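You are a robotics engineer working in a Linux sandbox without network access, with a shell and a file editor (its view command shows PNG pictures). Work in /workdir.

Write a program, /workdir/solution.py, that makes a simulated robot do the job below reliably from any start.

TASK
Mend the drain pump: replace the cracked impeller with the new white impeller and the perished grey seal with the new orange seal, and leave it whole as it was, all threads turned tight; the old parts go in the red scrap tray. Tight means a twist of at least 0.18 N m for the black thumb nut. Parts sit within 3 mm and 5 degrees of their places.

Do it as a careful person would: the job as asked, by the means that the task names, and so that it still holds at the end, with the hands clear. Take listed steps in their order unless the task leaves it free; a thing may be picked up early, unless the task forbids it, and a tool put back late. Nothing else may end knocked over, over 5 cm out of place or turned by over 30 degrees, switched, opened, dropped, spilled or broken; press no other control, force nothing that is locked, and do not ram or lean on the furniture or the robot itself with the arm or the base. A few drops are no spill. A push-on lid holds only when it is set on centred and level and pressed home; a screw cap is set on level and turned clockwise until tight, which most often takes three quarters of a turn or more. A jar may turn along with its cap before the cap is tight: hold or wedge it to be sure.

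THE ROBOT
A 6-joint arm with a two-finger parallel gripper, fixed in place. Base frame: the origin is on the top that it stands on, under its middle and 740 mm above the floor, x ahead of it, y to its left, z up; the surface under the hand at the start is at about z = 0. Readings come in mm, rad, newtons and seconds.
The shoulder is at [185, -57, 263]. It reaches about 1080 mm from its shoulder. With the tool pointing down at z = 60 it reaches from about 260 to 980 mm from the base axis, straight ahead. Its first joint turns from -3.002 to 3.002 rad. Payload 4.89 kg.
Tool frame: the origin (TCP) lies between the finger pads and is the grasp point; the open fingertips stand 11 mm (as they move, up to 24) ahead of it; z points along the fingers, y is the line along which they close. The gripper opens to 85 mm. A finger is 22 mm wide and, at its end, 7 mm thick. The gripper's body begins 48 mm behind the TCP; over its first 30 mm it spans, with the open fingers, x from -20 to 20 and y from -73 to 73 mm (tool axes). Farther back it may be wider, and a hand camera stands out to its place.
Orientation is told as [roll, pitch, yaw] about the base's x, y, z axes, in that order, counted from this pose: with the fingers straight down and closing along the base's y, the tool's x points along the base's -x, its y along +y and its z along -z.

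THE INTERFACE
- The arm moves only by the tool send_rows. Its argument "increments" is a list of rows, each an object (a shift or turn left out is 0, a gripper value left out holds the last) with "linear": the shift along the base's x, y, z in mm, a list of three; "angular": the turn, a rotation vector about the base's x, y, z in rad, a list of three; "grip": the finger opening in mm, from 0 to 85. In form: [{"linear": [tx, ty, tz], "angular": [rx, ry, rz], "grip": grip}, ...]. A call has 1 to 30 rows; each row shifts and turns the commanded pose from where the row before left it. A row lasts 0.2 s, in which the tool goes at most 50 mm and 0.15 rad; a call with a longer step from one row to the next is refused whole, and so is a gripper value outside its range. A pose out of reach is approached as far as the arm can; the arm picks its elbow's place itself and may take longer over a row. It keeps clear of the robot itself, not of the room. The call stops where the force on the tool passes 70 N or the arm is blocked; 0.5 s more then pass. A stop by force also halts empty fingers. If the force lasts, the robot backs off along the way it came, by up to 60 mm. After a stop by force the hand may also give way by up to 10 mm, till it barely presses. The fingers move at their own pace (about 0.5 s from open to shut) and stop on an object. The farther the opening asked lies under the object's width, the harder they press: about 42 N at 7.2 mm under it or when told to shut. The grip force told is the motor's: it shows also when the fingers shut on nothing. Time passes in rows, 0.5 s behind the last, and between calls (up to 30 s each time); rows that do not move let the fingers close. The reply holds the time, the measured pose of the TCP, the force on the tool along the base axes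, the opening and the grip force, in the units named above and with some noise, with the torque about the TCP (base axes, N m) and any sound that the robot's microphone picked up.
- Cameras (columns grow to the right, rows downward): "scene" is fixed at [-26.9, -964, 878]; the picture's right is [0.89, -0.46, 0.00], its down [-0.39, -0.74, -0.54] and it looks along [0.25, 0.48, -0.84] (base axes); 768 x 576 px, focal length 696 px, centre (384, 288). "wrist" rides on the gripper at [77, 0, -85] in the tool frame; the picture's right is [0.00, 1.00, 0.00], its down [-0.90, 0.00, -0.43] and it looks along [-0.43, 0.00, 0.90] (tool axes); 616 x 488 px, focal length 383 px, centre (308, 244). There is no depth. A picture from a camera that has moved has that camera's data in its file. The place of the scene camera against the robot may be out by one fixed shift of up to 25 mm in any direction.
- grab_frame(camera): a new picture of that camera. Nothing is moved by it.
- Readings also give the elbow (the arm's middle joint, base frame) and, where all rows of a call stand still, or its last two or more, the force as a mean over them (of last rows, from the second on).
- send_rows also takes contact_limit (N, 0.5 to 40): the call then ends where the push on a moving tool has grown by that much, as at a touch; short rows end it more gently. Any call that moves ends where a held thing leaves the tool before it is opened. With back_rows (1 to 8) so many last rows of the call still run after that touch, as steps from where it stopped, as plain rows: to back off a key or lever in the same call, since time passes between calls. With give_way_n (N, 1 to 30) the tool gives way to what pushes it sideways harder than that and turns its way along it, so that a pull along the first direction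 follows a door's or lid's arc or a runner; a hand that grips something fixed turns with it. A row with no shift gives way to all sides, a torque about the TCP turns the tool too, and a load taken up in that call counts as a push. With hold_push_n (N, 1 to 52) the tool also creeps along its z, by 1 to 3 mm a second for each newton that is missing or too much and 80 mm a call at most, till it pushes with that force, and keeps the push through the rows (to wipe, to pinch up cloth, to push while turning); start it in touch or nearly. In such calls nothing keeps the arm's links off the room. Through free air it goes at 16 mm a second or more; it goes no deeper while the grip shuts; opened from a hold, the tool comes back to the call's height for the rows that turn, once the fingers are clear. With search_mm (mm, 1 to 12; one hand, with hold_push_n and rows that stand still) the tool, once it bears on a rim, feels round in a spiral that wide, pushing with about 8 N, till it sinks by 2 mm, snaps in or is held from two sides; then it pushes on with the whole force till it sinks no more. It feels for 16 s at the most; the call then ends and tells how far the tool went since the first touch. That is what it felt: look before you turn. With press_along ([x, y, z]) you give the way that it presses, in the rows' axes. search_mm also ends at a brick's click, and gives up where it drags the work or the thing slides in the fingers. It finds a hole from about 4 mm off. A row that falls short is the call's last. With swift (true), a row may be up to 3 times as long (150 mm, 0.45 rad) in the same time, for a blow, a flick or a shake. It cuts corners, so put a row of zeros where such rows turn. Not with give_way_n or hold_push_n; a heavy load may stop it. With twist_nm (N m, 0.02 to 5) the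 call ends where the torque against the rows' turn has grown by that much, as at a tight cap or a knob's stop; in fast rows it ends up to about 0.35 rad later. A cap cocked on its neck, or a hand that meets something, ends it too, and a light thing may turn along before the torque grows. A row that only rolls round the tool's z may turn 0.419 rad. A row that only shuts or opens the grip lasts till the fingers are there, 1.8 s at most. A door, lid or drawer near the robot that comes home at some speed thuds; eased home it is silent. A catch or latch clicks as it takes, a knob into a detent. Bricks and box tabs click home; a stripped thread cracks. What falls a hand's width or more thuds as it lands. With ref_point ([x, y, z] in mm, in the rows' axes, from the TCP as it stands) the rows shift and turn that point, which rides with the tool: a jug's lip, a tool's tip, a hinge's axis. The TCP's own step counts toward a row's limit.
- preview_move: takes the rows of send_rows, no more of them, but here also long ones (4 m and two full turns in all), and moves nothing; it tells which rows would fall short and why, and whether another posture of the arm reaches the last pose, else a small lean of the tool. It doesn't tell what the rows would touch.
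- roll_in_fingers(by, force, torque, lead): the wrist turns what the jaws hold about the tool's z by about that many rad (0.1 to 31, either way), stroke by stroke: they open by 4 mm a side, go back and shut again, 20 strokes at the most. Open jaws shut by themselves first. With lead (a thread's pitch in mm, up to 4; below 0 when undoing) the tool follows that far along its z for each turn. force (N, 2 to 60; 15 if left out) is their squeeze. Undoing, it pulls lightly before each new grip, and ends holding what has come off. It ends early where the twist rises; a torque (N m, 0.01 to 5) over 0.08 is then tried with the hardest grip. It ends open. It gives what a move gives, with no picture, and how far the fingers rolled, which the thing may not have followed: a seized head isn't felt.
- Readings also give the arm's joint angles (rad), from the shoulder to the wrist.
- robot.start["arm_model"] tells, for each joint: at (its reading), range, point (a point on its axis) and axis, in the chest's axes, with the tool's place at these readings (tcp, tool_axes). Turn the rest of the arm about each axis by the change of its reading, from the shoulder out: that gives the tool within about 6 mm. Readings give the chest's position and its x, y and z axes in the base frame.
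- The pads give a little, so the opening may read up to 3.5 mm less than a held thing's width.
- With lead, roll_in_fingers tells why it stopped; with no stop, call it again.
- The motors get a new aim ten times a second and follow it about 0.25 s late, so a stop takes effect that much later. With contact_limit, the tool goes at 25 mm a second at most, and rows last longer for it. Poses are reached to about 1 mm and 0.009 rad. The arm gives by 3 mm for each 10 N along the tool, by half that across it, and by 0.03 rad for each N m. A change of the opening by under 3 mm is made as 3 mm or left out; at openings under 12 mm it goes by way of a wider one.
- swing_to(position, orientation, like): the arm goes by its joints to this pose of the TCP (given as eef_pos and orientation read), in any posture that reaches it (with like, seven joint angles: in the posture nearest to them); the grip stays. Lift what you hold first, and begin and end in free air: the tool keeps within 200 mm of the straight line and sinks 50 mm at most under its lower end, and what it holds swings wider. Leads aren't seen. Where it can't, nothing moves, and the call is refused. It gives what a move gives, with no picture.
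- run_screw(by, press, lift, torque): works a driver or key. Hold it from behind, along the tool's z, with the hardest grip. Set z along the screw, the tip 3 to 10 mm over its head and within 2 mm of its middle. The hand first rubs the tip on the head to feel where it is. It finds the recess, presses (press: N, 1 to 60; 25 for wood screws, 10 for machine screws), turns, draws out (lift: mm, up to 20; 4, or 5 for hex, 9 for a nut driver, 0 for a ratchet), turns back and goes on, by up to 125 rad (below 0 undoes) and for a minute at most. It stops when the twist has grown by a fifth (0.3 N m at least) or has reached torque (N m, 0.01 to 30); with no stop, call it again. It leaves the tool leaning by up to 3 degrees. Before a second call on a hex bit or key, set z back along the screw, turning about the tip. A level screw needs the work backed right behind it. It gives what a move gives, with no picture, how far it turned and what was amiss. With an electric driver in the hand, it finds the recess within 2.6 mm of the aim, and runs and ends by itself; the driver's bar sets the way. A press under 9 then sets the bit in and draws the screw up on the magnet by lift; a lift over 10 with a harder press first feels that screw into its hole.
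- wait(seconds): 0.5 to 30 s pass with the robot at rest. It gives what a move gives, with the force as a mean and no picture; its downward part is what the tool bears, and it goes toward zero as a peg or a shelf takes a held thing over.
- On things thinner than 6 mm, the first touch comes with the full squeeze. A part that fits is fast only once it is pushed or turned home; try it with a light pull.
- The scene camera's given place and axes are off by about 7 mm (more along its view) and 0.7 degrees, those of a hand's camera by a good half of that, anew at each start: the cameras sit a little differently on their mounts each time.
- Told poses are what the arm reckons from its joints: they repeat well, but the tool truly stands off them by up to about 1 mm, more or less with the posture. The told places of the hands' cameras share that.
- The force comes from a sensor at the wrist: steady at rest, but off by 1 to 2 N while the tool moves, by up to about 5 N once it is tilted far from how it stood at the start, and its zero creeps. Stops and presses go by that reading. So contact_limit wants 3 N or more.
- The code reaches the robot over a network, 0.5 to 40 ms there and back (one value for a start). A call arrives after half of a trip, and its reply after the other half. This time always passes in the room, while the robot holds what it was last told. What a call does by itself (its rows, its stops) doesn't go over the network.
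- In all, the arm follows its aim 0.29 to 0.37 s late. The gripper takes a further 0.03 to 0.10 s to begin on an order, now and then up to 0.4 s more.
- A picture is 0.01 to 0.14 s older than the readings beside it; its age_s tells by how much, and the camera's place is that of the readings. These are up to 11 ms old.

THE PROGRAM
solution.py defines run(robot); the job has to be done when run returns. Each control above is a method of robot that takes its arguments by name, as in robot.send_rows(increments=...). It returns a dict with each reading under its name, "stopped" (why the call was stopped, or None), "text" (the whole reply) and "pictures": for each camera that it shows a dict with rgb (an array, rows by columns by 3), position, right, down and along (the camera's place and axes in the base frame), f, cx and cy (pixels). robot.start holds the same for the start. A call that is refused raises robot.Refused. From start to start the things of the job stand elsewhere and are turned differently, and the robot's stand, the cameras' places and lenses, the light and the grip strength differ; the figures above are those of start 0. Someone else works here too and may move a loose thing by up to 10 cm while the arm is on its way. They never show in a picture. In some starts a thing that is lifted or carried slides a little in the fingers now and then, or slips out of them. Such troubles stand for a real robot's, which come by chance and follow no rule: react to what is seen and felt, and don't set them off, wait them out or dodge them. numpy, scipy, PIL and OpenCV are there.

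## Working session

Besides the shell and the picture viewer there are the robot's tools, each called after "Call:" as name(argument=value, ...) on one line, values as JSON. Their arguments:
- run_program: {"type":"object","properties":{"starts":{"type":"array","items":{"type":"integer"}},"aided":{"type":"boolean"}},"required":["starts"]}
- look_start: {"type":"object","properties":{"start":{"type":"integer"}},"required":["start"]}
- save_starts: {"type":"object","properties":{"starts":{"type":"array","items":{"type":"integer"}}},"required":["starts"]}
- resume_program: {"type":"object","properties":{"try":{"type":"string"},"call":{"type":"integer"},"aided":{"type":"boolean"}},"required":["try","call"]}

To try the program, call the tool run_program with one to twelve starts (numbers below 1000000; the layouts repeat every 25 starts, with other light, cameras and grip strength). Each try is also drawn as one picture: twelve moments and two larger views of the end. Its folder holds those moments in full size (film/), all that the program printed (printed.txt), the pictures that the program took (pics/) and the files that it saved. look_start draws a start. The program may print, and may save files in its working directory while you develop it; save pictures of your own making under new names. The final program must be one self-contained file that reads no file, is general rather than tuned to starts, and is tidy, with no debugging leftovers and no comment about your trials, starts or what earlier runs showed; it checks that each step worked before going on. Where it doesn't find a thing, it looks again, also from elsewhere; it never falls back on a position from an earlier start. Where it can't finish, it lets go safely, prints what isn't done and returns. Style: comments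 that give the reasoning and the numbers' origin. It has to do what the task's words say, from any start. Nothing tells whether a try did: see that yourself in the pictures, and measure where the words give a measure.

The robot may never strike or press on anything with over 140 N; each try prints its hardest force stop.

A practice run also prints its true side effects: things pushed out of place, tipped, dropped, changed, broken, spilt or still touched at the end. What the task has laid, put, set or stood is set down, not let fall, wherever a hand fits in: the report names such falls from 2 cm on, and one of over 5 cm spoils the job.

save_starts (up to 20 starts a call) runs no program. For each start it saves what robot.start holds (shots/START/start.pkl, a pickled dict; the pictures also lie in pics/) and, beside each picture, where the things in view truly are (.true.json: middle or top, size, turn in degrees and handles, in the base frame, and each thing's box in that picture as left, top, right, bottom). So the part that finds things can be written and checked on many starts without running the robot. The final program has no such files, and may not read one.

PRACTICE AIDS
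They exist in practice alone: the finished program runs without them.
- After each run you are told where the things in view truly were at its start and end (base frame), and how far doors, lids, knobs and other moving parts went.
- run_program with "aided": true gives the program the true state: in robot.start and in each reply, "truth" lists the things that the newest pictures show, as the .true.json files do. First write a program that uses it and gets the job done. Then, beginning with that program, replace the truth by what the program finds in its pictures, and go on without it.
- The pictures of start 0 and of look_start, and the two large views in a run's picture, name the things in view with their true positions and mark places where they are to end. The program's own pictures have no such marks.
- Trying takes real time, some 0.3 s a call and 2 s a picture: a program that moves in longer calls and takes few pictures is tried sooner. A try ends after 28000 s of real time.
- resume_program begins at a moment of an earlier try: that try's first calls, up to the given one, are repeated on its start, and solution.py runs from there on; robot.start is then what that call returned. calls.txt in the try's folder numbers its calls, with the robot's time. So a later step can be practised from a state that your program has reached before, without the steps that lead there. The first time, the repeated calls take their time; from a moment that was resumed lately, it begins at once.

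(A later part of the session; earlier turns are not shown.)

```bash
cd /workdir; ls; wc -l src/*; cat dev/build.sh dev/trace.py dev/brief.sh; cat src/a_head.py src/b_fit.py
```

```text
dev
pics
runs
shots
solution.py
src
start0
   69 src/a_head.py
  274 src/b_fit.py
   55 src/c_models.py
  182 src/d_search.py
  166 src/e_arm.py
  267 src/f_cell.py
  329 src/g_job.py
 1342 total
#!/bin/bash
# build.sh [final|extra.py]
cd /workdir
if [ "$1" = final ]; then cat src/*.py > solution.py; else cat src/*.py $1 dev/trace.py > solution.py; fi
python3 -m pyflakes solution.py 2>/dev/null; python3 -c "import runpy,os; os.chdir('/tmp'); runpy.run_path('/workdir/solution.py')"; wc -l solution.py


# ---- development tracing (not part of the final program) ----
import functools, pickle, time, traceback, os
cv2.setNumThreads(1)
_T0 = time.time(); _LOG = open('log.txt', 'a', buffering=1); _D = [0]; _N = [0]; _TRUTH = {}; _CLK = [0.0]; _JOB = [None]
def _f(x):
    if isinstance(x, Pose): return '<%.1f %.1f %.1f y%.3f l%.3f>' % (*x.p, x.yaw, x.lean)
    if isinstance(x, Part): return x.name
    if isinstance(x, (float, np.floating)): return '%.2f' % x
    if isinstance(x, np.ndarray): return str(np.round(x, 2).tolist()) if x.size < 8 else 'arr'
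    if isinstance(x, (tuple, list)): return '(' + ', '.join(_f(q) for q in x[:6]) + ')'
    if isinstance(x, (str, int, bool, np.bool_)) or x is None: return str(x)
    return type(x).__name__
def _log(*a): _LOG.write('%4d %6.1f w%4.0f ' % (_N[0], _CLK[0], time.time() - _T0) + ' ' * _D[0] + ' '.join(a) + '\n')
def _wrap(owner, name, enter=True):
    fn = owner[name] if isinstance(owner, dict) else getattr(owner, name)
    @functools.wraps(fn)
    def w(*a, **k):
        args = ' '.join(_f(q) for q in a if not isinstance(q, (Cell, Arm)) and not callable(q) or isinstance(q, Pose))
        if enter: _log('>', name, args)
        _D[0] += enter
        try: r = fn(*a, **k)
        except Exception as e:
            _D[0] -= enter; _log('!', name, repr(e)); raise
        _D[0] -= enter
        if not enter: _log('=', name, args, '->', _f(r))
        elif r is not None: _log('<', name, _f(r))
        return r
    owner.__setitem__(name, w) if isinstance(owner, dict) else setattr(owner, name, w)
class _Spy:
    def __init__(self, robot): self._r = robot; self.start = robot.start; self.Refused = robot.Refused
    def __getattr__(self, name):
        def call(**k):
            r = getattr(self._r, name)(**k); _N[0] += 1; _CLK[0] = r.get('clock', _CLK[0])
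            if name == 'grab_frame':
                j = _JOB[0]
                pickle.dump(dict(n=_N[0], tool=(j.arm.tool.p, j.arm.tool.R), opening=j.arm.opening, fault=j.fault, gains=j.gains, truth=r.get('truth'), load=j.load and j.load.name, held=j.held and (j.held.p, j.held.R)), open('views.pkl', 'ab'))
                _log('. picture', k['camera'])
            elif name == 'preview_move': _log('. preview', str(r.get('would fall short', 'ok'))[:150])
            else:
                extra = {q: v for q, v in r.items() if q not in ('stopped', 'text', 'clock', 'eef_pos', 'orientation', 'contact_force', 'mean force', 'torque', 'grip_width', 'grip_force', 'joint angles', 'elbow', 'chest position', 'chest axes', 'truth', 'pictures', "joints allow a turn about the tool's z of") and not q.startswith('stopped')}
                _log('.', '%dr' % len(k.get('increments', ())), str(r['eef_pos']), str(r['orientation']), 'F' + str(r.get('mean force', r['contact_force'])), 'Tz%.2f g%.1f/%.0f j%.2f' % (r['torque'][2], r['grip_width'], r['grip_force'], r['joint angles'][6]), (r['stopped'] or '')[8:60], str({q: v for q, v in k.items() if q != 'increments'} or ''), str(extra or '')[:300])
            seen = {}
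            for t in r.get('truth') or []:
                seen.setdefault(t['name'], []).append((t.get('centre', t.get('top')), t.get('yaw'), t.get('tilt')))
            for q, v in seen.items():
                new = [x for x in v if x not in _TRUTH.get(q, [])]
                if new: _log('    TRUTH', q, str(new))
                _TRUTH[q] = v if len(v) > 1 or 'nut' not in q else (v + [x for x in _TRUTH.get(q, []) if x not in v])[:2]
            return r
        return call
for _n, _v in list(vars(Job).items()):
    if callable(_v) and _n not in ('over_pump', 'at_nut', '__init__', 'mend'): _wrap(Job, _n)
for _n in ('find_pump', 'calibrate', 'spot', 'search', 'follow', 'line_up', 'check_load', 'free_place', 'best', 'record'): _wrap(Cell, _n)
for _n in ('lower', 'feel', 'press', 'ease'): _wrap(Arm, _n)
_wrap(globals(), 'fit', False); _wrap(globals(), 'sightings', False)
_init = Cell.__init__
def _new(self, robot): _JOB[0] = self; _init(self, robot)
Cell.__init__ = _new
_run = run
def run(robot):
    try: _run(_Spy(robot))
    except Exception:
        _LOG.write(traceback.format_exc()); print(traceback.format_exc()[-600:])
    print('t %.0f wall %.0f cpu %.0f calls %d' % (_CLK[0], time.time() - _T0, time.process_time(), _N[0]))
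#!/bin/bash
# brief.sh log from to : compact view
awk -v a=${2:-0} -v b=${3:-9999} '$1>=a && $1<=b' $1 | sed -E -e 's/^ *([0-9]+) +[0-9.]+ w *[0-9]+ /\1/' -e 's/\(View\) Shape //' -e 's/the force on the tool changed by as much.*/TOUCH/' -e 's/the torque grew.*/TWIST/' -e "s/\{'contact_limit'[^}]*\}//" -e 's/, /,/g' | grep -v -E '> (check_load|follow|record|lower|ease|best|feel)|< (lower False|follow True|line_up)|picture wrist' | cut -c1-${W:-170}
import copy
import math

import cv2
import numpy as np
from scipy.spatial.transform import Rotation

PI = math.pi
UP = np.array([0.0, 0.0, 1.0])
FLIP = np.diag([-1.0, 1.0, -1.0])  # the tool's axes at orientation [0, 0, 0]


def wrap(angle, period=2 * PI):
    return (angle + period / 2) % period - period / 2


def turn(vector):
    return Rotation.from_rotvec(vector).as_matrix()


def rotvec(axes):
    return Rotation.from_matrix(axes).as_rotvec()


def unit(v):
    return v / (np.linalg.norm(v, axis=-1, keepdims=True) + 1e-12)


class Pose:
    """A place and three axes (the columns of R)."""

    def __init__(self, p, R=np.eye(3)):
        self.p, self.R = np.array(p, float), R

    def __call__(self, points):
        return np.asarray(points, float) @ self.R.T + self.p

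    def __mul__(self, other):
        return Pose(self(other.p), self.R @ other.R)

    def inverse(self):
        return Pose(-self.R.T @ self.p, self.R.T)

    def moved(self, step):
        """Shifted by step[:3] and turned on the spot by step[3:], in the outer axes."""
        return Pose(self.p + step[:3], turn(step[3:]) @ self.R)

    def raised(self, dz):
        return Pose(self.p + dz * UP, self.R)

    def at_height(self, z):
        return self.raised(z - self.p[2])

    @property
    def yaw(self):
        return math.atan2(-self.R[0, 1], self.R[1, 1])

    @property
    def lean(self):
        return math.acos(min(1.0, abs(self.R[2, 2])))


def upright(xy, z, yaw=0.0):
    return Pose([xy[0], xy[1], z], turn(yaw * UP))


def hand(xy, z, yaw, pitch=0.0):
    """The tool pointing down, pitched about the line along which it closes."""
    return Pose([xy[0], xy[1], z], turn(yaw * UP) @ turn([0, pitch, 0]) @ FLIP)


class Shape:
    """A thing's visible edges, and the convex solids that hide edges behind them."""

    def __init__(self):
        self.points, self.tangents = np.zeros((0, 3)), np.zeros((0, 3))
        self.rods, self.solids = [], []

    def edge(self, points, tangents):
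        self.points = np.vstack([self.points, points])
        self.tangents = np.vstack([self.tangents, np.broadcast_to(tangents, points.shape)])
        return self

    def line(self, a, b):
        a, b = np.array(a, float), np.array(b, float)
        n = max(2, int(np.linalg.norm(b - a) / 3))
        return self.edge(a + np.outer(np.linspace(0, 1, n + 2)[1:-1], b - a), unit(b - a))

    def circle(self, radius, z, at=Pose([0, 0, 0])):
        out = compass(max(16, int(3 * radius)))
        return self.edge(at(radius * out + z * UP), np.cross(UP, out) @ at.R.T)

    def solid(self, outline, z0, z1, at=Pose([0, 0, 0])):
        corners = np.array([[c[0], c[1], 0.0] for c in outline])
        normals = unit(np.cross(np.roll(corners, -1, 0) - corners, UP))
        normals *= np.sign(normals[0] @ (corners[0] - corners.mean(0)))
        levels = np.r_[np.sum(normals * corners, 1), z1, -z0]
        normals = np.vstack([normals, UP, -UP]) @ at.R.T
        self.solids.append((normals, levels + normals @ at.p))
        return self

    def block(self, outline, z0, z1, rims=None):
        for z in (z0, z1) if rims is None else rims:
            for a, b in zip(outline, outline[1:] + outline[:1]):
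                self.line([*a, z], [*b, z])
        return self.solid(outline, z0, z1)

    def rod(self, radius, z0, z1, at=Pose([0, 0, 0]), rims=None):
        for z in (z0, z1) if rims is None else rims:
            self.circle(radius, z, at)
        self.rods.append((radius, z0, z1, at))
        return self.solid(radius * compass(24), z0, z1, at)

    def tube(self, inner, outer, z0, z1):
        self.rods.append((outer, z0, z1, Pose([0, 0, 0])))
        out = compass(24)
        for a, b in zip(out, np.roll(out, 1, 0)):
            self.solid([(inner + 0.3) * a, outer * a, outer * b, (inner + 0.3) * b], z0, z1)
        return self.circle(inner, z0).circle(inner, z1).circle(outer, z0).circle(outer, z1)

    def plus(self, other, at=Pose([0, 0, 0]), edges=True):
        """A new shape: this one with another fixed to it."""
        both = Shape().edge(self.points, self.tangents)
        both.rods = list(self.rods)
        both.solids = self.solids + [(n @ at.R.T, d + n @ at.R.T @ at.p) for n, d in other.solids]
        if edges:
            both.edge(at(other.points), other.tangents @ at.R.T)
            both.rods += [(r, z0, z1, at * own) for r, z0, z1, own in other.rods]
        return both

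    def edges_from(self, eye):
        """All edges, with the rods' outlines as an eye at this place sees them."""
        seen = Shape().edge(self.points, self.tangents)
        for radius, z0, z1, at in self.rods:
            x, y, _ = at.inverse()(eye)
            if math.hypot(x, y) > 2 * radius and z1 - z0 > 6:
                for side in (-1, 1):
                    angle = math.atan2(y, x) + side * math.acos(radius / math.hypot(x, y))
                    foot = radius * np.array([math.cos(angle), math.sin(angle), 0])
                    seen.line(at(foot + z0 * UP), at(foot + z1 * UP))
        return seen.points, seen.tangents

    def hides(self, points, eye):
        """Which points have one of the solids between them and the eye."""
        hidden = np.zeros(len(points), bool)
        for normals, levels in self.solids:
            # Shrunk by 0.15 mm, so that a solid doesn't hide its own front edges.
            gap = levels - 0.15 - points @ normals.T
            rate = (eye - points) @ normals.T
            t = gap / np.where(np.abs(rate) < 1e-9, 1e-9, rate)
            enter = np.where(rate < 0, t, 0).max(1)
            leave = np.where(rate >= 0, t, 1).min(1)
            hidden |= enter < leave
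        return hidden


def compass(n):
    angles = np.arange(n) * 2 * PI / n
    return np.stack([np.cos(angles), np.sin(angles), 0 * angles], 1)


def rectangle(x0, x1, y0, y1):
    return [(x0, y0), (x1, y0), (x1, y1), (x0, y1)]


def tip_ahead(opening):
    """How far the fingertips stand ahead of the TCP: they swing on links 57.5 mm long."""
    return math.sqrt(57.5 ** 2 - (37 - (85.4 - opening) / 2) ** 2) - 33


def fingers(opening):
    """The gripper in the tool's frame, 2 mm too large so that its edges aren't matched."""
    shape, tip = Shape(), tip_ahead(opening)
    for side in (-1, 1):
        pad = side * (opening / 2 - 2)
        shape.solid(rectangle(-13, 13, pad, pad + side * 12), tip - 40, tip + 2)
        shape.solid(rectangle(-15, 15, pad, pad + side * 21), tip - 50, tip - 16)
        shape.solid(rectangle(-21, 21, pad, side * 75), tip - 80, tip - 36)
    return shape.solid(rectangle(-22, 22, -75, 75), -110, -46)


class View:
    """One picture, with the camera's place corrected by what calibration has found."""

    def __init__(self, picture, tool=None, opening=85.0, fault=None, gains=1.0):
        self.rgb = picture['rgb'].astype(np.float32)
        self.told = Pose(picture['position'],
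                         Rotation.from_matrix(np.array([picture['right'], picture['down'], picture['along']]).T).as_matrix())
        self.f, self.centre = picture['f'], np.array([picture['cx'], picture['cy']]) - 0.5
        self.tool, self.gains = tool, gains
        self.fault = np.zeros(6) if fault is None else fault
        self.blockers = Shape() if tool is None else Shape().plus(fingers(opening), tool, False)
        # The power lifts the dark parts, so that black on grey still makes an edge.
        self.tone = cv2.GaussianBlur((self.rgb / 255) ** 0.7, (0, 0), 0.6)
        self.grain = {}

    def from_tool(self):
        """The same picture, with the tool's frame for its world."""
        view, back = copy.copy(self), self.tool.inverse()
        view.told, view.blockers = back * self.told, Shape().plus(self.blockers, back, False)
        return view

    def camera(self, fault=None):
        fault = self.fault if fault is None else fault
        return self.told * Pose(fault[:3], turn(fault[3:6]))

    def project(self, points, fault=None):
        local = self.camera(fault).inverse()(points)
        return self.centre + self.f * local[..., :2] / np.maximum(local[..., 2:], 1.0)

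    def mask(self, colour):
        return colour(*tints(cv2.GaussianBlur(self.rgb * self.gains, (0, 0), 0.8))).astype(np.float32)

    def inside(self, pixels, margin=3):
        size = np.array(self.rgb.shape[1::-1])
        return np.all((pixels > margin) & (pixels < size - 1 - margin), -1)

    def outline(self, shape, pose):
        """The shape's edges in view: points in its own frame, pixels and normals there."""
        eye = self.camera().p
        points, tangents = shape.edges_from(pose.inverse()(eye))
        pixels = self.project(pose(points))
        ahead = self.project(pose(points + 0.5 * tangents)) - pixels
        length = np.linalg.norm(ahead, axis=1)
        keep = (self.inside(pixels) & (length > 0.25 * length.max())
                & ~shape.hides(points, pose.inverse()(eye)) & ~self.blockers.hides(pose(points), eye))
        return points[keep], pixels[keep], unit(ahead[keep])[:, ::-1] * [1, -1]

    def nearest_edges(self, pixels, normals, reach):
        """Along each normal, the offset in pixels and the strength of the likeliest edge."""
        steps = np.arange(-reach - 1, reach + 1.1, 0.5)
        profile = 0
        for aside in (-1.2, 0, 1.2):
            spots = (pixels + aside * normals[:, ::-1] * [1, -1])[:, None] + normals[:, None] * steps[:, None]
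            profile = profile + sample(self.tone, spots) / 3
        slope = np.linalg.norm(profile[:, 2:] - profile[:, :-2], axis=2)
        left, middle, right = slope[:, :-2], slope[:, 1:-1], slope[:, 2:]
        merit = np.where((middle >= left) & (middle > right), np.sqrt(middle), 0) * np.exp(-(steps[2:-2] / reach) ** 2)
        pick = np.arange(len(pixels)), merit.argmax(1)
        bend = np.minimum(left[pick] - 2 * middle[pick] + right[pick], -1e-6)
        offsets = steps[2:-2][pick[1]] + np.clip(0.25 * (left[pick] - right[pick]) / bend, -0.25, 0.25)
        return offsets, np.where(merit[pick] > 0, middle[pick], 0)

    def edge_field(self, blur):
        """Edge strength by direction (as the doubled angle), spread over some pixels."""
        if blur not in self.grain:
            gx, gy = (cv2.Sobel(self.tone, cv2.CV_32F, *d) / 8 for d in ((1, 0), (0, 1)))
            field = np.dstack([(gx * gx - gy * gy).sum(2), (2 * gx * gy).sum(2)])
            field /= np.linalg.norm(field, axis=2, keepdims=True) + CLEAR_EDGE ** 2
            self.grain[blur] = cv2.GaussianBlur(field, (0, 0), blur)
        return self.grain[blur]


CLEAR_EDGE = 0.025  # step in tone per pixel; the cameras' grain stays under half of it


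def sample(image, pixels):
    pixels = pixels.astype(np.float32)
    return cv2.remap(image, pixels[..., 0], pixels[..., 1], cv2.INTER_LINEAR)


def slide(view, shape, pose, span, turns=(0.0,)):
    """The best match when the shape is slid over its plane by up to span and turned."""
    scale = view.f / np.linalg.norm(view.camera().p - pose.p)
    step = max(1.5 / scale, span / 14)
    field = view.edge_field(round(max(1.0, 0.6 * step * scale), 1))
    shifts = np.arange(-math.ceil(span / step), math.ceil(span / step) + 1) * step
    shifts = np.array([[x, y, 0] for x in shifts for y in shifts])
    best = (-1.0, pose)
    for angle in turns:
        turned = pose.moved([0, 0, 0, 0, 0, angle])
        points, _, normals = view.outline(shape, turned)
        if len(points) < 12:
            continue
        every = max(1, len(points) // 200)
        points, (nx, ny) = points[::every], normals[::every].T
        seen = sample(field, view.project(turned(points) + shifts[:, None]))
        scores = (seen[..., 0] * (nx * nx - ny * ny) + seen[..., 1] * 2 * nx * ny).mean(1)
        if scores.max() > best[0]:
            best = (scores.max(), Pose(turned.p + shifts[scores.argmax()], turned.R))
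    return best


def solve(matches, pose, freedom, fault, trust):
    """Robust least squares of edge offsets over the pose and the camera's fault.

    freedom and trust hold how far each of their numbers may be expected to go; 0 fixes it.
    """
    spread = np.r_[freedom, trust]
    free = np.flatnonzero(spread)

    def offsets(x):
        moved = pose.moved(x[:6])
        return np.concatenate([np.sum((view.project(moved(points), fault + x[6:]) - pixels) * normals, 1)
                               for view, points, pixels, normals, _ in matches])

    strength = np.concatenate([m[4] for m in matches])
    x = np.zeros(len(spread))
    first = offsets(x)
    slopes = np.stack([(offsets(1e-3 * spread[i] * np.eye(len(x))[i]) - first) / 1e-3 for i in free], 1)
    known = (np.r_[np.zeros(6), fault] / np.where(spread > 0, spread, 1))[free]
    step = np.zeros(len(free))
    for _ in range(8):
        left = first + slopes @ step
        width = max(0.35, 1.5 * np.median(np.abs(left[strength > 0.3])) if strength.max() > 0.3 else 1)
        weights = strength / (1 + (left / width) ** 2) / width ** 2
        step = -np.linalg.solve(slopes.T * weights @ slopes + np.eye(len(free)), slopes.T * weights @ first + known)
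    x[free] = step * spread[free]
    return pose.moved(x[:6]), fault + x[6:]


def match(view, shape, pose, reach):
    points, pixels, normals = view.outline(shape, pose)
    if len(points) == 0:
        return view, points, pixels, normals, np.zeros(0)
    offsets, strength = view.nearest_edges(pixels, normals, reach)
    return view, points, pixels + normals * offsets[:, None], normals, strength ** 2 / (strength ** 2 + CLEAR_EDGE ** 2)


ON_TOP = (5, 5, 0, 0, 0, 0.1)  # a thing on a level top can only slide and turn
NO_FAULT = np.zeros(6)


def fit(views, shape, pose, freedom=ON_TOP, trust=NO_FAULT, reaches=(4, 3, 2, 2, 1.5)):
    """Draws the shape onto the pictures' edges. Gives the pose and the share of edges met."""
    fault = views[0].fault
    for reach in reaches:
        matches = [match(view, shape, pose, reach) for view in views]
        if sum(len(m[1]) for m in matches) < 12:
            return pose, 0.0
        pose, fault = solve(matches, pose, freedom, fault, trust)
        for view in views:
            view.fault = fault
    return pose, float(np.mean([agreement(view, shape, pose) for view in views]))


def agreement(view, shape, pose):
    """The share of the shape's edges that the picture shows within a pixel."""
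    points, pixels, normals = view.outline(shape, pose)
    if len(points) < 12:
        return 0.0
    offsets, strength = view.nearest_edges(pixels, normals, 2)
    return float(np.mean((np.abs(offsets) < 1) & (strength > 0.7 * CLEAR_EDGE)))
```

```bash
cd /workdir; cat src/c_models.py src/d_search.py
```

```text
# The parts as measured in the wrist camera's pictures, in mm. Each has its origin in the middle
# of its underside, save the motor, whose heights count from the table. The studs lie along the
# pump's x, the outlet points along its -y.
BOARD, FLANGE, EAR, STUD_TOP, STUD_X = 9.0, 75.0, 117.0, 131.0, 54.0
IMPELLER_SEAT, TRAY_FLOOR = 88.0, 4.0
THREAD = 6.0  # a nut rises by this much before its thread lets go


def make_motor():
    shape = Shape().block(rectangle(-84.9, 84.9, -59.8, 59.8), BOARD, 23)
    half = [(68, -14), (68, 14), (22, 40), (-22, 40)]
    shape.block(half + [(-x, -y) for x, y in half], 70, 73.8)
    shape.solid(rectangle(-28, 28, -53, -20), 25, 62).solid(rectangle(-33, 33, -25, 25), 21, 70)
    shape.rod(22.7, FLANGE, 84.8, rims=[84.8])
    for x in (-STUD_X, STUD_X):
        shape.rod(2.8, FLANGE, 129.5, Pose([x, 0, 0]), rims=[129.5])
    return shape


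def make_chamber():
    shape = Shape().rod(33.1, 0, 39.8).rod(15.1, 42, 69.8, rims=[69.8]).circle(12.2, 69.8)
    for side in (-1, 1):
        ear = [(side * 34, -12), (side * 66.2, -12), (side * 66.2, 12), (side * 34, 12)]
        shape.solid(ear, 35, 41.8).circle(4.1, 41.8, Pose([side * STUD_X, 0, 0]))
        for z in (35, 41.8):
            for a, b in zip(ear, ear[1:]):
                shape.line([*a, z], [*b, z])
    outlet = Pose([0, 0, 24.8], turn([PI / 2, 0, 0]))
    return shape.rod(10.1, 33, 54, outlet, rims=[]).solid(11 * compass(24), 54, 59, outlet).circle(9.7, 60.1, outlet)


def make_impeller():
    shape = Shape().rod(19.1, 0, 1.8, rims=[1.8]).rod(7.55, 1.8, 22.7, rims=[22.7]).circle(6.3, 24.7)
    vane = Shape().solid(rectangle(7, 18.7, -1.2, 1.2), 2, 12.4)
    for y in (-1.2, 1.2):
        vane.line([7.5, y, 12.4], [18.7, y, 12.4]).line([18.7, y, 2.6], [18.7, y, 12.4])
    for k in range(4):
        shape = shape.plus(vane, upright((0, 0), 0, k * PI / 2))
    return shape


def make_tray():
    shape = Shape()
    for wall in (0, 2.4):
        for side in (-1, 1):
            shape.line([-62, side * (60 - wall), 27.1], [62, side * (60 - wall), 27.1])
            shape.line([side * (75 - wall), -47, 27.1], [side * (75 - wall), 47, 27.1])
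    return shape


MOTOR, CHAMBER, IMPELLER, TRAY = make_motor(), make_chamber(), make_impeller(), make_tray()
NUT = Shape().rod(13.55, 7.3, 16.6).circle(3.1, 18).solid(8 * compass(12), 0, 7)
SEAL = Shape().tube(23.3, 27.85, 1.6, 11.4)


def tints(rgb):
    """Red over green and green over blue, as shares of the whole light, and the brightness."""
    r, g, b = np.moveaxis(rgb, -1, 0)
    whole = r + g + b + 1
    return (r - g) / whole, (g - b) / whole, whole / 3


def white_balance(rgb):
    """Gains that undo a camera's colour cast, by the table's green."""
    pixels = cv2.GaussianBlur(rgb.astype(np.float32), (0, 0), 1.5).reshape(-1, 3)
    green = pixels[is_green(*tints(pixels))]
    if len(green) < 2000:
        return np.ones(3, np.float32)
    mean = np.median(green, 0)
    return (TABLE_GREEN * mean.sum() / mean).astype(np.float32)


TABLE_GREEN = np.array([0.301, 0.379, 0.320])  # its shares of red, green and blue in white light


# Colours only point out where to try a shape, so their bounds are wide enough for any cast.
def is_wood(rg, gb, light):
    yellow = np.interp(light, (190, 235), (0.068, 0.035))  # glare washes it out
    return (rg > -0.003) & (rg < 0.11) & (gb > yellow / 2) & (gb < 0.15) & (rg + gb > yellow) & (light > 70)


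def is_green(rg, gb, light):
    return (rg < -0.035) & (gb > 0.005) & (light > 30)


def is_blue(rg, gb, light):
    return (rg + gb < -0.08) & (gb < -0.03) & (light > 25)


def is_red(rg, gb, light):
    return (rg > 0.13) & (gb < 0.05) & (light > 35)


def is_orange(rg, gb, light):
    return (rg > 0.13) & (gb > 0.03) & (light > 35)


def is_pale(rg, gb, light):
    return (rg > -0.03) & (rg < 0.05) & (np.abs(gb) < 0.035) & (light > 95)


def is_grey(rg, gb, light):
    return (np.abs(rg + 0.01) < 0.03) & (gb > -0.06) & (gb < 0.025) & (light > 70)


def is_stained(rg, gb, light):
    return (rg > 0) & (rg < 0.12) & (gb > 0.02) & (light > 50) & (light < 170)


def is_dark(rg, gb, light):
    return (np.abs(rg) < 0.07) & (np.abs(gb) < 0.07) & (light < 105)


class Part:
    """A kind of thing, as the search knows it.

    Its colour covers a patch of about this size at this level over its origin, and it looks the
    same after a turn by period (0 for a round thing).
    """

    def __init__(self, name, shape, colour, size, level, period=0.0):
        self.name, self.shape, self.colour = name, shape, colour
        self.size, self.level, self.period = size, level, period
        self.radius = size[0] / 2

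    def turns(self):
        """The turns to try from the patch's own; a step moves the rim by some 5 mm."""
        step = 5 / self.radius
        if self.period < PI:
            return np.arange(0, self.period + 1e-9, step)
        return np.concatenate([half + step * np.arange(-3, 4) for half in np.arange(0, self.period - 1, PI)])


class Chart:
    """A square grid on the table, seen from above."""

    def __init__(self, middle, reach, cell):
        steps = np.arange(-reach, reach + cell, cell)
        self.xy = np.stack(np.meshgrid(middle[0] + steps, middle[1] + steps, indexing='ij'), -1)
        self.cell = cell

    def paint(self, views, colour, z):
        """Which cells, at this height, show this colour in any of the views."""
        cells = np.dstack([self.xy, np.full(self.xy.shape[:2], z)])
        return np.max([sample(view.mask(colour), view.project(cells)) for view in views], 0)

    def patches(self, layer, size):
        """How much better the layer fills a rectangle than the band round it, and at which turn."""
        band = 4 + 0.12 * size[0]
        half = math.ceil((math.hypot(*size) / 2 + band) / self.cell)
        x, y = np.mgrid[-half:half + 1, -half:half + 1] * self.cell
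        angles = np.arange(18) * PI / 18 if size[0] != size[1] else np.zeros(1)
        scores = []
        for c, s in zip(np.cos(angles), np.sin(angles)):
            beyond = np.maximum(np.abs(c * x + s * y) - size[0] / 2, np.abs(c * y - s * x) - size[1] / 2)
            inner, outer = beyond <= 0, (beyond > 0) & (beyond <= band)
            scores.append(cv2.filter2D(layer, -1, (inner / inner.sum() - outer / outer.sum()).astype(np.float32)))
        return np.max(scores, 0), angles[np.argmax(scores, 0)]

    def blur(self, layer, mm):
        return cv2.GaussianBlur(layer.astype(np.float32), (0, 0), mm / self.cell)

    def opened(self, mask, mm):
        """The mask without what is narrower than this."""
        size = round(mm / self.cell) | 1
        brush = cv2.getStructuringElement(cv2.MORPH_ELLIPSE, (size, size))
        return cv2.morphologyEx(mask.astype(np.uint8), cv2.MORPH_OPEN, brush) > 0

    def depth(self, mask):
        """How far each cell lies inside the mask, in mm; below 0 outside it."""
        inner, outer = (cv2.distanceTransform(m.astype(np.uint8), cv2.DIST_L2, 5) for m in (mask, ~mask))
        return (inner - outer) * self.cell

    def at(self, layer, xy):
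        index = np.round((np.asarray(xy)[..., :2] - self.xy[0, 0]) / self.cell).astype(int)
        index = np.clip(index, 0, len(layer) - 1)
        return layer[index[..., 0], index[..., 1]]

    def away(self, xy):
        return np.linalg.norm(self.xy - np.asarray(xy)[:2], axis=-1)

    def peaks(self, layer, least, apart, count):
        layer, found = layer.copy(), []
        while len(found) < count and layer.max() > least:
            found.append(self.xy.reshape(-1, 2)[layer.argmax()])
            layer[self.away(found[-1]) < apart] = least
        return found


def board_guesses(view, hub):
    """Where, in the arm's reach, a view from afar shows the most wood with blue on it."""
    chart = Chart(hub, 1000, 8)
    wood = chart.paint([view], is_wood, BOARD)
    blue = chart.paint([view], is_blue, BOARD) * (chart.blur(wood, 50) > 0.2)
    reach = (chart.away(hub) > 380) & (chart.away(hub) < 760)
    return chart.peaks(chart.blur(wood + 4 * blue, 120) * reach, 0.1, 350, 2)


class Ground:
    """What pictures from above tell of the work top round a place on the board."""

    def __init__(self, views, middle):
        chart = self.chart = Chart(middle, 600, 4)
        wood, green, red = (chart.paint(views, colour, BOARD) > 0.5 for colour in (is_wood, is_green, is_red))
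        # The pump and the mat may cut the board's wood in pieces; other wood lies far off.
        _, pieces = cv2.connectedComponents(chart.opened(wood, 24).astype(np.uint8))
        near = np.unique(pieces[(chart.away(middle) < 200) & (pieces > 0)])
        board = np.zeros(wood.shape, np.uint8)
        if len(near):
            cv2.fillConvexPoly(board, cv2.convexHull(cv2.findNonZero(np.isin(pieces, near).astype(np.uint8))), 1)
        board = board > 0
        self.board = chart.depth(board)
        self.bare = np.maximum(chart.depth(~chart.opened(~wood, 8) & board), chart.depth(~chart.opened(~green, 8) & ~board))
        # All that isn't board, table or tray (the leaflet, the robot's foot) counts as tall.
        self.room = chart.depth(~chart.opened(~(board | green | red), 44))

    def height(self, xy):
        return BOARD if self.chart.at(self.board, xy) > -2 else 0.0


def sightings(views, part, chart, allowed, height):
    """The poses at which the part's colour stands out, with how well its shape fits, the best first.

    height tells for a place how high the part's origin would lie there.
    """
    paint = chart.paint(views, part.colour, height(chart.xy.mean((0, 1))) + part.level)
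    scores, angles = chart.patches(paint, part.size)
    found = []
    for xy in chart.peaks(scores * allowed, max(0.08, 0.3 * (scores * allowed).max()), part.radius, 4):
        guess = upright(xy, height(xy), chart.at(angles, xy))
        view = max(views, key=lambda v: len(v.outline(part.shape, guess)[0]))
        _, pose = slide(view, part.shape, guess, 10 + 0.15 * part.radius, part.turns())
        pose, share = fit([view], part.shape, pose)
        found.append((share, pose))
    return sorted(found, key=lambda f: -f[0])
```

```bash
cd /workdir; cat src/e_arm.py src/f_cell.py
```

```text
class Mishap(Exception):
    """A step went wrong in a way that a fresh look and another try may mend."""


class Dropped(Mishap):
    """What the hand carried has left it."""


STILL = {}  # a row that doesn't move
ROLL = 2.85  # the wrist rolls to 3.05 rad either way
STIFFNESS = np.array([6.5, 6.5, 3.0])  # N per mm, with the tool pointing down


class Arm:
    """Moves in the base frame. Every move counts from the measured pose, so errors don't add up."""

    def __init__(self, robot):
        self.robot, start = robot, robot.start
        self.heard = ''
        self.note(start)
        model = start['arm_model']
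        self.hub = (start['chest position'] + np.array(model['point'][0]) @ start['chest axes'])[:2]
        # The wrist stands this far beside the plane in which the arm bends.
        self.side = abs(np.subtract(model['tcp'], model['point'][0]) @ model['axis'][1])
        self.mount = self.tool.inverse() * View(start['pictures']['wrist']).told
        self.carrying = False

    def note(self, reply):
        self.tool = Pose(reply['eef_pos'], Rotation.from_euler('xyz', reply['orientation']).as_matrix() @ FLIP)
        self.opening, self.roll = reply['grip_width'], reply['joint angles'][6]
        self.force = np.array(reply.get('mean force', reply['contact_force']))
        self.heard += str(reply.get('heard', ''))
        self.stopped = reply['stopped'] or next((key for key in reply if 'out of reach' in key), '')

    def send(self, rows, **options):
        """Runs the rows and tells whether they all ran."""
        for first in range(0, len(rows), 30):
            self.note(self.robot.send_rows(increments=rows[first:first + 30], **options))
            if self.carrying and 'left the tool' in self.stopped:
                raise Dropped('the part slipped from the fingers')
            if self.stopped:
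                return False
        return True

    def heading(self, pose):
        """The first joint's angle at this pose; the wrist lies 142 mm behind the TCP."""
        x, y = pose([0, 0, -142])[:2] - self.hub
        return math.atan2(y, x) - math.asin(min(1.0, self.side / math.hypot(x, y)))

    def roll_at(self, pose):
        return wrap(self.heading(pose) - pose.yaw)

    def rolled(self, xy, z, roll, pitch=0.0):
        """The pose at this place in which the wrist has about this roll."""
        return hand(xy, z, self.heading(hand(xy, z, 0)) - roll, pitch)

    def path(self, start, goal, step=45.0, angle=0.14):
        """Rows that go round the robot, and turn the way that keeps the wrist off its stops."""
        def polar(pose):
            x, y = pose.p[:2] - self.hub
            lean = rotvec(turn(-pose.yaw * UP) @ pose.R @ FLIP)
            return np.r_[math.hypot(x, y), math.atan2(y, x), pose.p[2], pose.yaw, lean]

        begin = polar(start)
        change = polar(goal) - begin
        change[1] = wrap(change[1])
        change[3] = wrap(self.heading(goal) - self.heading(start)) - self.roll_at(goal) + self.roll_at(start)
        length = np.linalg.norm([change[0], change[1] * (begin[0] + max(0, change[0])), change[2]])
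        count = max(1, math.ceil(max(length / step, np.linalg.norm(change[3:]) / angle)))
        rows, last = [], start
        for share in np.arange(1, count + 1) / count:
            r, bearing, z, yaw, *lean = begin + share * change
            here = Pose([*(self.hub + [r * math.cos(bearing), r * math.sin(bearing)]), z], turn(yaw * UP) @ turn(lean) @ FLIP)
            rows.append({'linear': (here.p - last.p).tolist(), 'angular': rotvec(here.R @ last.R.T).tolist()})
            last = here
        return rows

    def go(self, goal, opening=None):
        """A move through free air. Tells whether the goal was in reach."""
        for _ in range(3):
            rows = self.path(self.tool, goal) + [STILL]
            if opening is not None:
                rows[0]['grip'] = opening
            if self.send(rows) or 'reach' in self.stopped:
                return not self.stopped
            # Fingertips that pressed on a part count as having held it; that stop is harmless.
            if 'left the tool' not in self.stopped:
                break
        raise Mishap('the arm met something on its way')

    def rise(self, z):
        if self.tool.p[2] < z - 3:
            self.go(self.tool.at_height(z))

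    def travel(self, goal, clear, opening=None):
        """Up to the clear height, across and down; a small correction is made where the hand is."""
        if np.linalg.norm((goal.p - self.tool.p)[:2]) > 12 or np.linalg.norm(rotvec(goal.R @ self.tool.R.T)) > 0.2:
            self.rise(clear)
            self.go(goal.at_height(max(clear, goal.p[2])), opening)
            if goal.p[2] >= clear:
                return not self.stopped
        return self.go(goal, opening)

    def reaches(self, goal, clear):
        over = goal.at_height(clear)
        rows = self.path(self.tool, over, 120, 0.6) + self.path(over, goal, 120)
        return 'would fall short' not in self.robot.preview_move(increments=rows)

    def settle(self, goal):
        """A move ends up to 1 mm off its aim; a few small ones bring that down to a third."""
        for _ in range(4):
            if np.abs(goal.p - self.tool.p).max() < 0.35 and np.linalg.norm(rotvec(goal.R @ self.tool.R.T)) < 0.01:
                return
            self.send(self.path(self.tool, goal))

    def feel(self, z, limit=3.0, step=1.5):
        """Goes straight up or down to this height. Tells whether a touch stopped it on the way."""
        way = z - self.tool.p[2]
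        count = max(1, math.ceil(abs(way) / step))
        self.send([{'linear': [0, 0, way / count]}] * count, contact_limit=limit)
        return 'force' in self.stopped

    def lower(self, goal, limit=5.0):
        """Comes down on the goal from above, mending its line on the way. Tells whether it touched.

        The joints' play depends on the way they last moved, so the corrections go downward too.
        """
        for above in (8, 3, 0):
            if self.tool.p[2] > goal.p[2] + above + 1 or above == 0:
                self.send(self.path(self.tool, goal.raised(above), 4 if above else 1.5), contact_limit=limit)
                if 'force' in self.stopped:
                    return True
        return False

    def ease(self):
        """Gives way to what pushes on the hand, so that it doesn't jump when the fingers open."""
        for _ in range(3):
            self.send([STILL, STILL])
            if np.abs(self.force).max() < 2:
                return
            self.send([{'linear': np.clip(0.9 * self.force / STIFFNESS, -15, 15).tolist()}])

    def grip(self, opening, rest=0):
        self.send([{'grip': opening}] + [STILL] * rest)

    def spin(self, angle, lead=0.0, step=0.41, **options):
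        """Turns about the vertical, rising by lead for each turn anticlockwise."""
        count = max(1, math.ceil(abs(angle) / step))
        row = {'angular': [0, 0, angle / count], 'linear': [0, 0, lead * angle / count / (2 * PI)]}
        return self.send([row] * count, **options)

    def spin_to(self, roll):
        self.spin(self.roll - roll)

    def press(self, force):
        """Pushes down ever harder, till something snaps home or the force is reached."""
        self.heard = ''
        for _ in range(30):
            if self.force[2] > force or 'snap' in self.heard:
                return
            # Pushed along the tool, the arm also leans sideways; that is taken out as it comes.
            shift = np.clip(0.7 * self.force / STIFFNESS, -1, 1)
            shift[2] = -np.clip((force + 2 - self.force[2]) / STIFFNESS[2], 0.7, 2.5)
            self.send([{'linear': shift.tolist()}, STILL, STILL])


class Unfinished(Exception):
    """The job can't go on."""


class Grasp:
    """How a part is held: the fingertips this high over its origin and this far beside its axis."""

    def __init__(self, tip, opening, width, aside=0.0, yaws=np.arange(12) * PI / 6):
        self.tip, self.opening, self.width, self.aside, self.yaws = tip, opening, width, aside, yaws

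    def poses(self, pose, pitch=0.0):
        for yaw in pose.yaw + np.asarray(self.yaws):
            # A pitched fingertip, 22 mm wide, keeps its lower corner at the same height.
            tips = hand(pose.p, pose.p[2] + self.tip + 11 * abs(math.sin(pitch)), yaw, pitch)
            yield tips * Pose([0, self.aside, -tip_ahead(self.width)])


class Thing(Part):
    """One thing of the job. where is 'pump', 'hand', 'ground' or 'tray'."""

    def __init__(self, name, kind, top, grasp=None, seat=None, where='ground'):
        super().__init__(name, *kind)
        self.top, self.grasp, self.seat, self.where = top, grasp, seat, where
        self.pose = None


def nut(name, x):
    return Thing(name, (NUT, is_dark, (25, 25), 15), 18, Grasp(6, 38, 26.3), Pose([x, 0, EAR]), 'pump')


def impeller(name, colour, where):
    """Held by its hub, the fingertips just over the vanes."""
    grasp = Grasp(14.5, 28, 14.8, yaws=np.arange(4) * PI / 2)
    return Thing(name, (IMPELLER, colour, (34, 34), 6, PI / 2), 24.7, grasp, Pose([0, 0, IMPELLER_SEAT]), where)


def seal(name, colour, where):
    """Held by its wall, as it squashes when held across."""
    return Thing(name, (SEAL, colour, (54, 54), 10), 12, Grasp(5.8, 17, 6.7, 24.3), Pose([0, 0, FLANGE]), where)


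SEEN = 0.55  # share of its edges that a thing shows where it is; elsewhere it stays under 0.45
ROUND_THE_WRIST = (-2.35, -0.8, 0.8, 2.35)


class Cell:
    """Keeps track of where everything is, and finds what isn't where it was."""

    def __init__(self, robot):
        self.robot, self.arm = robot, Arm(robot)
        self.fault, self.gains = np.zeros(6), None
        self.ground = None
        self.load, self.held = None, None  # what the hand carries, and its pose in the tool's frame
        self.pump = Thing('pump', (MOTOR, is_blue, (170, 120), 23, 2 * PI), 145)
        self.tray = Thing('scrap tray', (TRAY, is_red, (150, 120), 25, PI), 28)
        self.nuts = [nut('first thumb nut', STUD_X), nut('second thumb nut', -STUD_X)]
        self.chamber = Thing('chamber', (CHAMBER, is_grey, (100, 60), 40, 2 * PI), 70,
                             Grasp(54, 45, 30.7, yaws=(PI / 2, -PI / 2)), Pose([0, 0, FLANGE]), 'pump')
        self.old_impeller = impeller('cracked impeller', is_stained, 'pump')
        self.new_impeller = impeller('new impeller', is_pale, 'ground')
        self.old_seal = seal('perished seal', is_dark, 'pump')
        self.new_seal = seal('new seal', is_orange, 'ground')
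        self.parts = self.nuts + [self.chamber, self.old_impeller, self.new_impeller, self.old_seal, self.new_seal]
        self.pump.shape = self.pump_with()

    def pump_with(self, but=None):
        shape = MOTOR
        for part in self.parts:
            covered = self.chamber.where == 'pump' and part not in self.nuts + [self.chamber]
            if part.where == 'pump' and part is not but and not covered:
                shape = shape.plus(part.shape, part.seat)
        return shape

    def record(self, part, where, pose=None):
        part.where, part.pose = where, pose
        self.load = part if where == 'hand' else None
        self.arm.carrying = where == 'hand'
        self.pump.shape = self.pump_with()

    def seat(self, part):
        return self.pump.pose * part.seat

    def clear(self):
        """The TCP's height at which the hand and its load pass over everything."""
        return max(200.0, STUD_TOP + 25 + (self.held.p[2] if self.load else 0))

    def look(self):
        picture = self.robot.grab_frame(camera='wrist')['pictures']['wrist']
        if self.gains is None:
            self.gains = white_balance(picture['rgb'])
        view = View(picture, self.arm.tool, self.arm.opening, self.fault, self.gains)
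        if self.load:
            self.check_load(view)
            view.blockers = view.blockers.plus(self.load.shape, view.tool * self.held, False)
        return view

    def check_load(self, view):
        """Finds how the load sits in the fingers now."""
        near, shape = view.from_tool(), self.load.shape
        held, share = fit([near], shape, self.held, (1, 0.5, 0, 0, 0, 0.03), reaches=(3, 2, 2, 1.5))
        if share < 0.6 or np.linalg.norm(held.p - self.held.p) > 1.2:
            # Between two pads a thing can slide along them and swing about the line of closing.
            pivot = Pose([0, 0, tip_ahead(self.arm.opening) - 4])
            tries = [slide(near, shape, pivot.moved([0, 0, down, 0, swing, 0]) * pivot.inverse() * self.held, 7)
                     for down in (-3, 0, 3, 6, 9) for swing in np.arange(-4, 5) * 0.1]
            for _, guess in sorted(tries, key=lambda t: -t[0])[:4]:
                other, better = fit([near], shape, guess, (2, 1, 2, 0.02, 0.05, 0.02), reaches=(6, 4, 3, 2, 2, 1.5))
                if better > share + 0.03:
                    held, share = other, better
        if self.arm.opening < self.load.grasp.width - 3.5:
            raise Dropped('the fingers are empty')
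        if share > 0.4:
            self.held = held

    def from_above(self, xy, height):
        """Pictures straight down on a place, with the hand on each side of the camera in turn."""
        out = np.asarray(xy)[:2] - self.arm.hub
        xy = self.arm.hub + unit(out) * np.clip(np.linalg.norm(out), 430, 720)
        pitch = math.acos(self.arm.mount.R[2, 2])
        for roll in sorted(ROUND_THE_WRIST, reverse=self.arm.roll > 0):
            eye = self.arm.rolled(xy, height, roll, pitch)
            self.arm.travel(eye * Pose(-self.arm.mount.p), max(self.clear(), 330), None if self.load else 85)
            yield self.look()

    def places(self):
        """Where the pump may stand: by the fixed camera, else anywhere in front of the robot."""
        picture = self.robot.grab_frame(camera='scene')['pictures']['scene']
        yield from board_guesses(View(picture, gains=white_balance(picture['rgb'])), self.arm.hub)
        for bearing in (0, -0.7, -1.4, 0.7, 1.4):
            yield self.arm.hub + 560 * np.array([math.cos(bearing), math.sin(bearing)])

    def find_pump(self):
        for place in self.places():
            for view in self.from_above(place, 580):
                ground = Ground([view], place)
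                found = sightings([view], self.pump, ground.chart, ground.room > 0, lambda xy: 0.0)
                if found and found[0][0] > SEEN:
                    self.pump.pose = found[0][1]
                    return
        raise Unfinished('the pump is nowhere to be seen')

    def calibrate(self):
        """Finds how the wrist camera truly sits, from views of the pump from all sides and two heights."""
        for _ in range(3):
            self.find_pump()
            high = list(self.from_above(self.pump.pose.p, 580))
            views = list(high)
            for roll in sorted(ROUND_THE_WRIST, reverse=self.arm.roll > 0):
                self.arm.travel(self.arm.rolled(self.pump.pose.p, 235 + 20 * math.copysign(1, abs(roll) - 1.5), roll), 200)
                views.append(self.look())
            # Its place is told to about 4 mm and 0.4 degrees.
            shape, trust, matches = self.pump.shape, np.array([6, 6, 6, 0.015, 0.015, 0.015]), []
            for view in views:
                points, pixels, normals = view.outline(shape, slide(view, shape, self.pump.pose, 20, (-0.03, 0, 0.03))[1])
                matches.append((view, points, pixels, normals, np.ones(len(points))))
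            pose, fault = solve(matches, self.pump.pose, (20, 20, 0, 0, 0, 0.1), self.fault, trust)
            for view in views:
                view.fault = fault
            pose, _ = fit(views, shape, pose, trust=trust, reaches=(6, 5, 4, 3, 3, 2, 2, 1.5))
            # All views must agree: the pump may have been moved between two of them.
            if min(agreement(view, shape, pose) for view in views) > SEEN:
                self.pump.pose, self.fault = pose, views[0].fault
                self.ground = Ground(high, pose.p)
                for thing in (self.tray, self.new_seal, self.new_impeller):
                    if not self.spot(thing, high):
                        self.search(thing)
                return
        raise Unfinished("the wrist camera's pictures of the pump don't agree")

    def spot(self, thing, views):
        """Looks for a thing all over these views, save where others are known to be."""
        chart = self.ground.chart
        allowed = self.ground.room > 0
        for other in [self.pump, self.tray] + self.parts:
            if other is not thing and other.where == 'ground' and other.pose is not None:
                allowed = allowed & (chart.away(other.pose.p) > 0.5 * other.size[1])
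        height = (lambda xy: 0.0) if thing is self.pump else self.ground.height
        found = sightings(views, thing, chart, allowed, height)
        if found and found[0][0] > SEEN:
            thing.pose = found[0][1]
            return True
        return False

    def search(self, thing):
        """Looks from above: round where the thing was, round the pump, then at both sides of it."""
        middle = self.pump.pose.p[:2]
        out = unit(middle - self.arm.hub) * 200
        stations = [(middle, 580), (middle + out, 450), (middle - out, 450)]
        if thing.pose is not None:
            stations.insert(0, (thing.pose.p, 450))
        for place, height in stations:
            for view in self.from_above(place, height):
                if self.spot(thing, [view]):
                    return
        raise Unfinished(f'the {thing.name} is nowhere to be seen')

    def follow(self, thing, view):
        """Corrects a thing's pose by a view. Tells whether it is still near where it was."""
        pose, share = fit([view], thing.shape, thing.pose)
        if share < 0.7:
            turns = np.array([0, -4, 4]) / thing.radius if thing.period else (0.0,)
            other, better = fit([view], thing.shape, slide(view, thing.shape, thing.pose, 12, turns)[1])
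            if better > share:
                pose, share = other, better
        if share > SEEN:
            thing.pose = pose
        return share > SEEN

    def line_up(self, thing, goal, opening=None):
        """Brings the hand to goal(), which depends on where the thing is, till a picture confirms it."""
        for _ in range(8):
            self.arm.travel(goal(), self.clear(), opening)
            view = self.look()
            if self.follow(thing, view):
                off = self.arm.tool.inverse() * goal()
                if np.linalg.norm(off.p) < 6 and np.linalg.norm(rotvec(off.R)) < 0.1:
                    return view
            elif not self.spot(thing, [view]):
                self.search(thing)
        raise Mishap(f"the {thing.name} can't be seen well from close by")

    def obstacles(self, but):
        """Everything that stands about, as discs: middle, radius and the height of the top."""
        discs = [(self.pump.pose([x, 0, 0]), 75, 23) for x in (-35, 35)]
        discs += [(self.pump.pose([x, y, 0]), 32, self.pump.top) for x, y in ((-40, 0), (40, 0), (0, 10), (0, -30))]
        discs += [(self.tray.pose([x, y, 0]), 42, 37) for x in (-42, 0, 42) for y in (-27, 27)]
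        for part in self.parts:
            if part.where == 'ground' and part is not but:
                discs.append((part.pose.p, 68 if part is self.chamber else part.radius + 2, part.pose.p[2] + part.top))
        return discs

    def elbow_room(self, tool, opening, part):
        """The least gap, in mm, that the hand leaves to other things at this pose."""
        # Discs round the lowest points of the fingers, their links, the gripper's body and the camera.
        discs = [([90, 0, -65], 38)]
        for side in (-1, 1):
            discs += [([0, side * (opening / 2 + 4), 24], 12), ([0, side * (opening / 2 + 10), 5], 16), ([0, side * 48, -25], 26)]
        gaps = []
        for point, radius in discs:
            point = tool(point)
            gaps.append(self.ground.chart.at(self.ground.room, point) + 0.3 * point[2] - radius)
            gaps += [math.hypot(*(point - middle)[:2]) - radius - other
                     for middle, other, top in self.obstacles(part) if point[2] < top + 8]
        return min(gaps)

    def best(self, tools, opening, part, fits=lambda tool: True):
        """Of these poses the one with enough room that needs the least turning, if one is in reach."""
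        def cost(tool):
            return 0.5 * abs(self.arm.roll_at(tool) - self.arm.roll) - min(25, self.elbow_room(tool, opening, part))

        for tool in sorted((t for t in tools if abs(self.arm.roll_at(t)) < ROLL and fits(t)), key=cost):
            if self.arm.reaches(tool, self.clear()):
                return tool
        return None

    def free_place(self, part):
        """The nearest place to the pump that is bare and level, and leaves room round the part."""
        chart, need = self.ground.chart, 75 if part is self.chamber else 30
        gap = np.minimum(self.ground.bare - need, self.ground.room - 90)
        for middle, radius, _ in self.obstacles(part):
            gap = np.minimum(gap, chart.away(middle) - radius - need - 25)
        reach = chart.away(self.arm.hub)
        cost = chart.away(self.pump.pose.p) + 10 * np.maximum(0, -gap) + 1e4 * ((reach < 340) | (reach > 800))
        xy = chart.xy.reshape(-1, 2)[cost.argmin()]
        return upright(xy, self.ground.height(xy))
```

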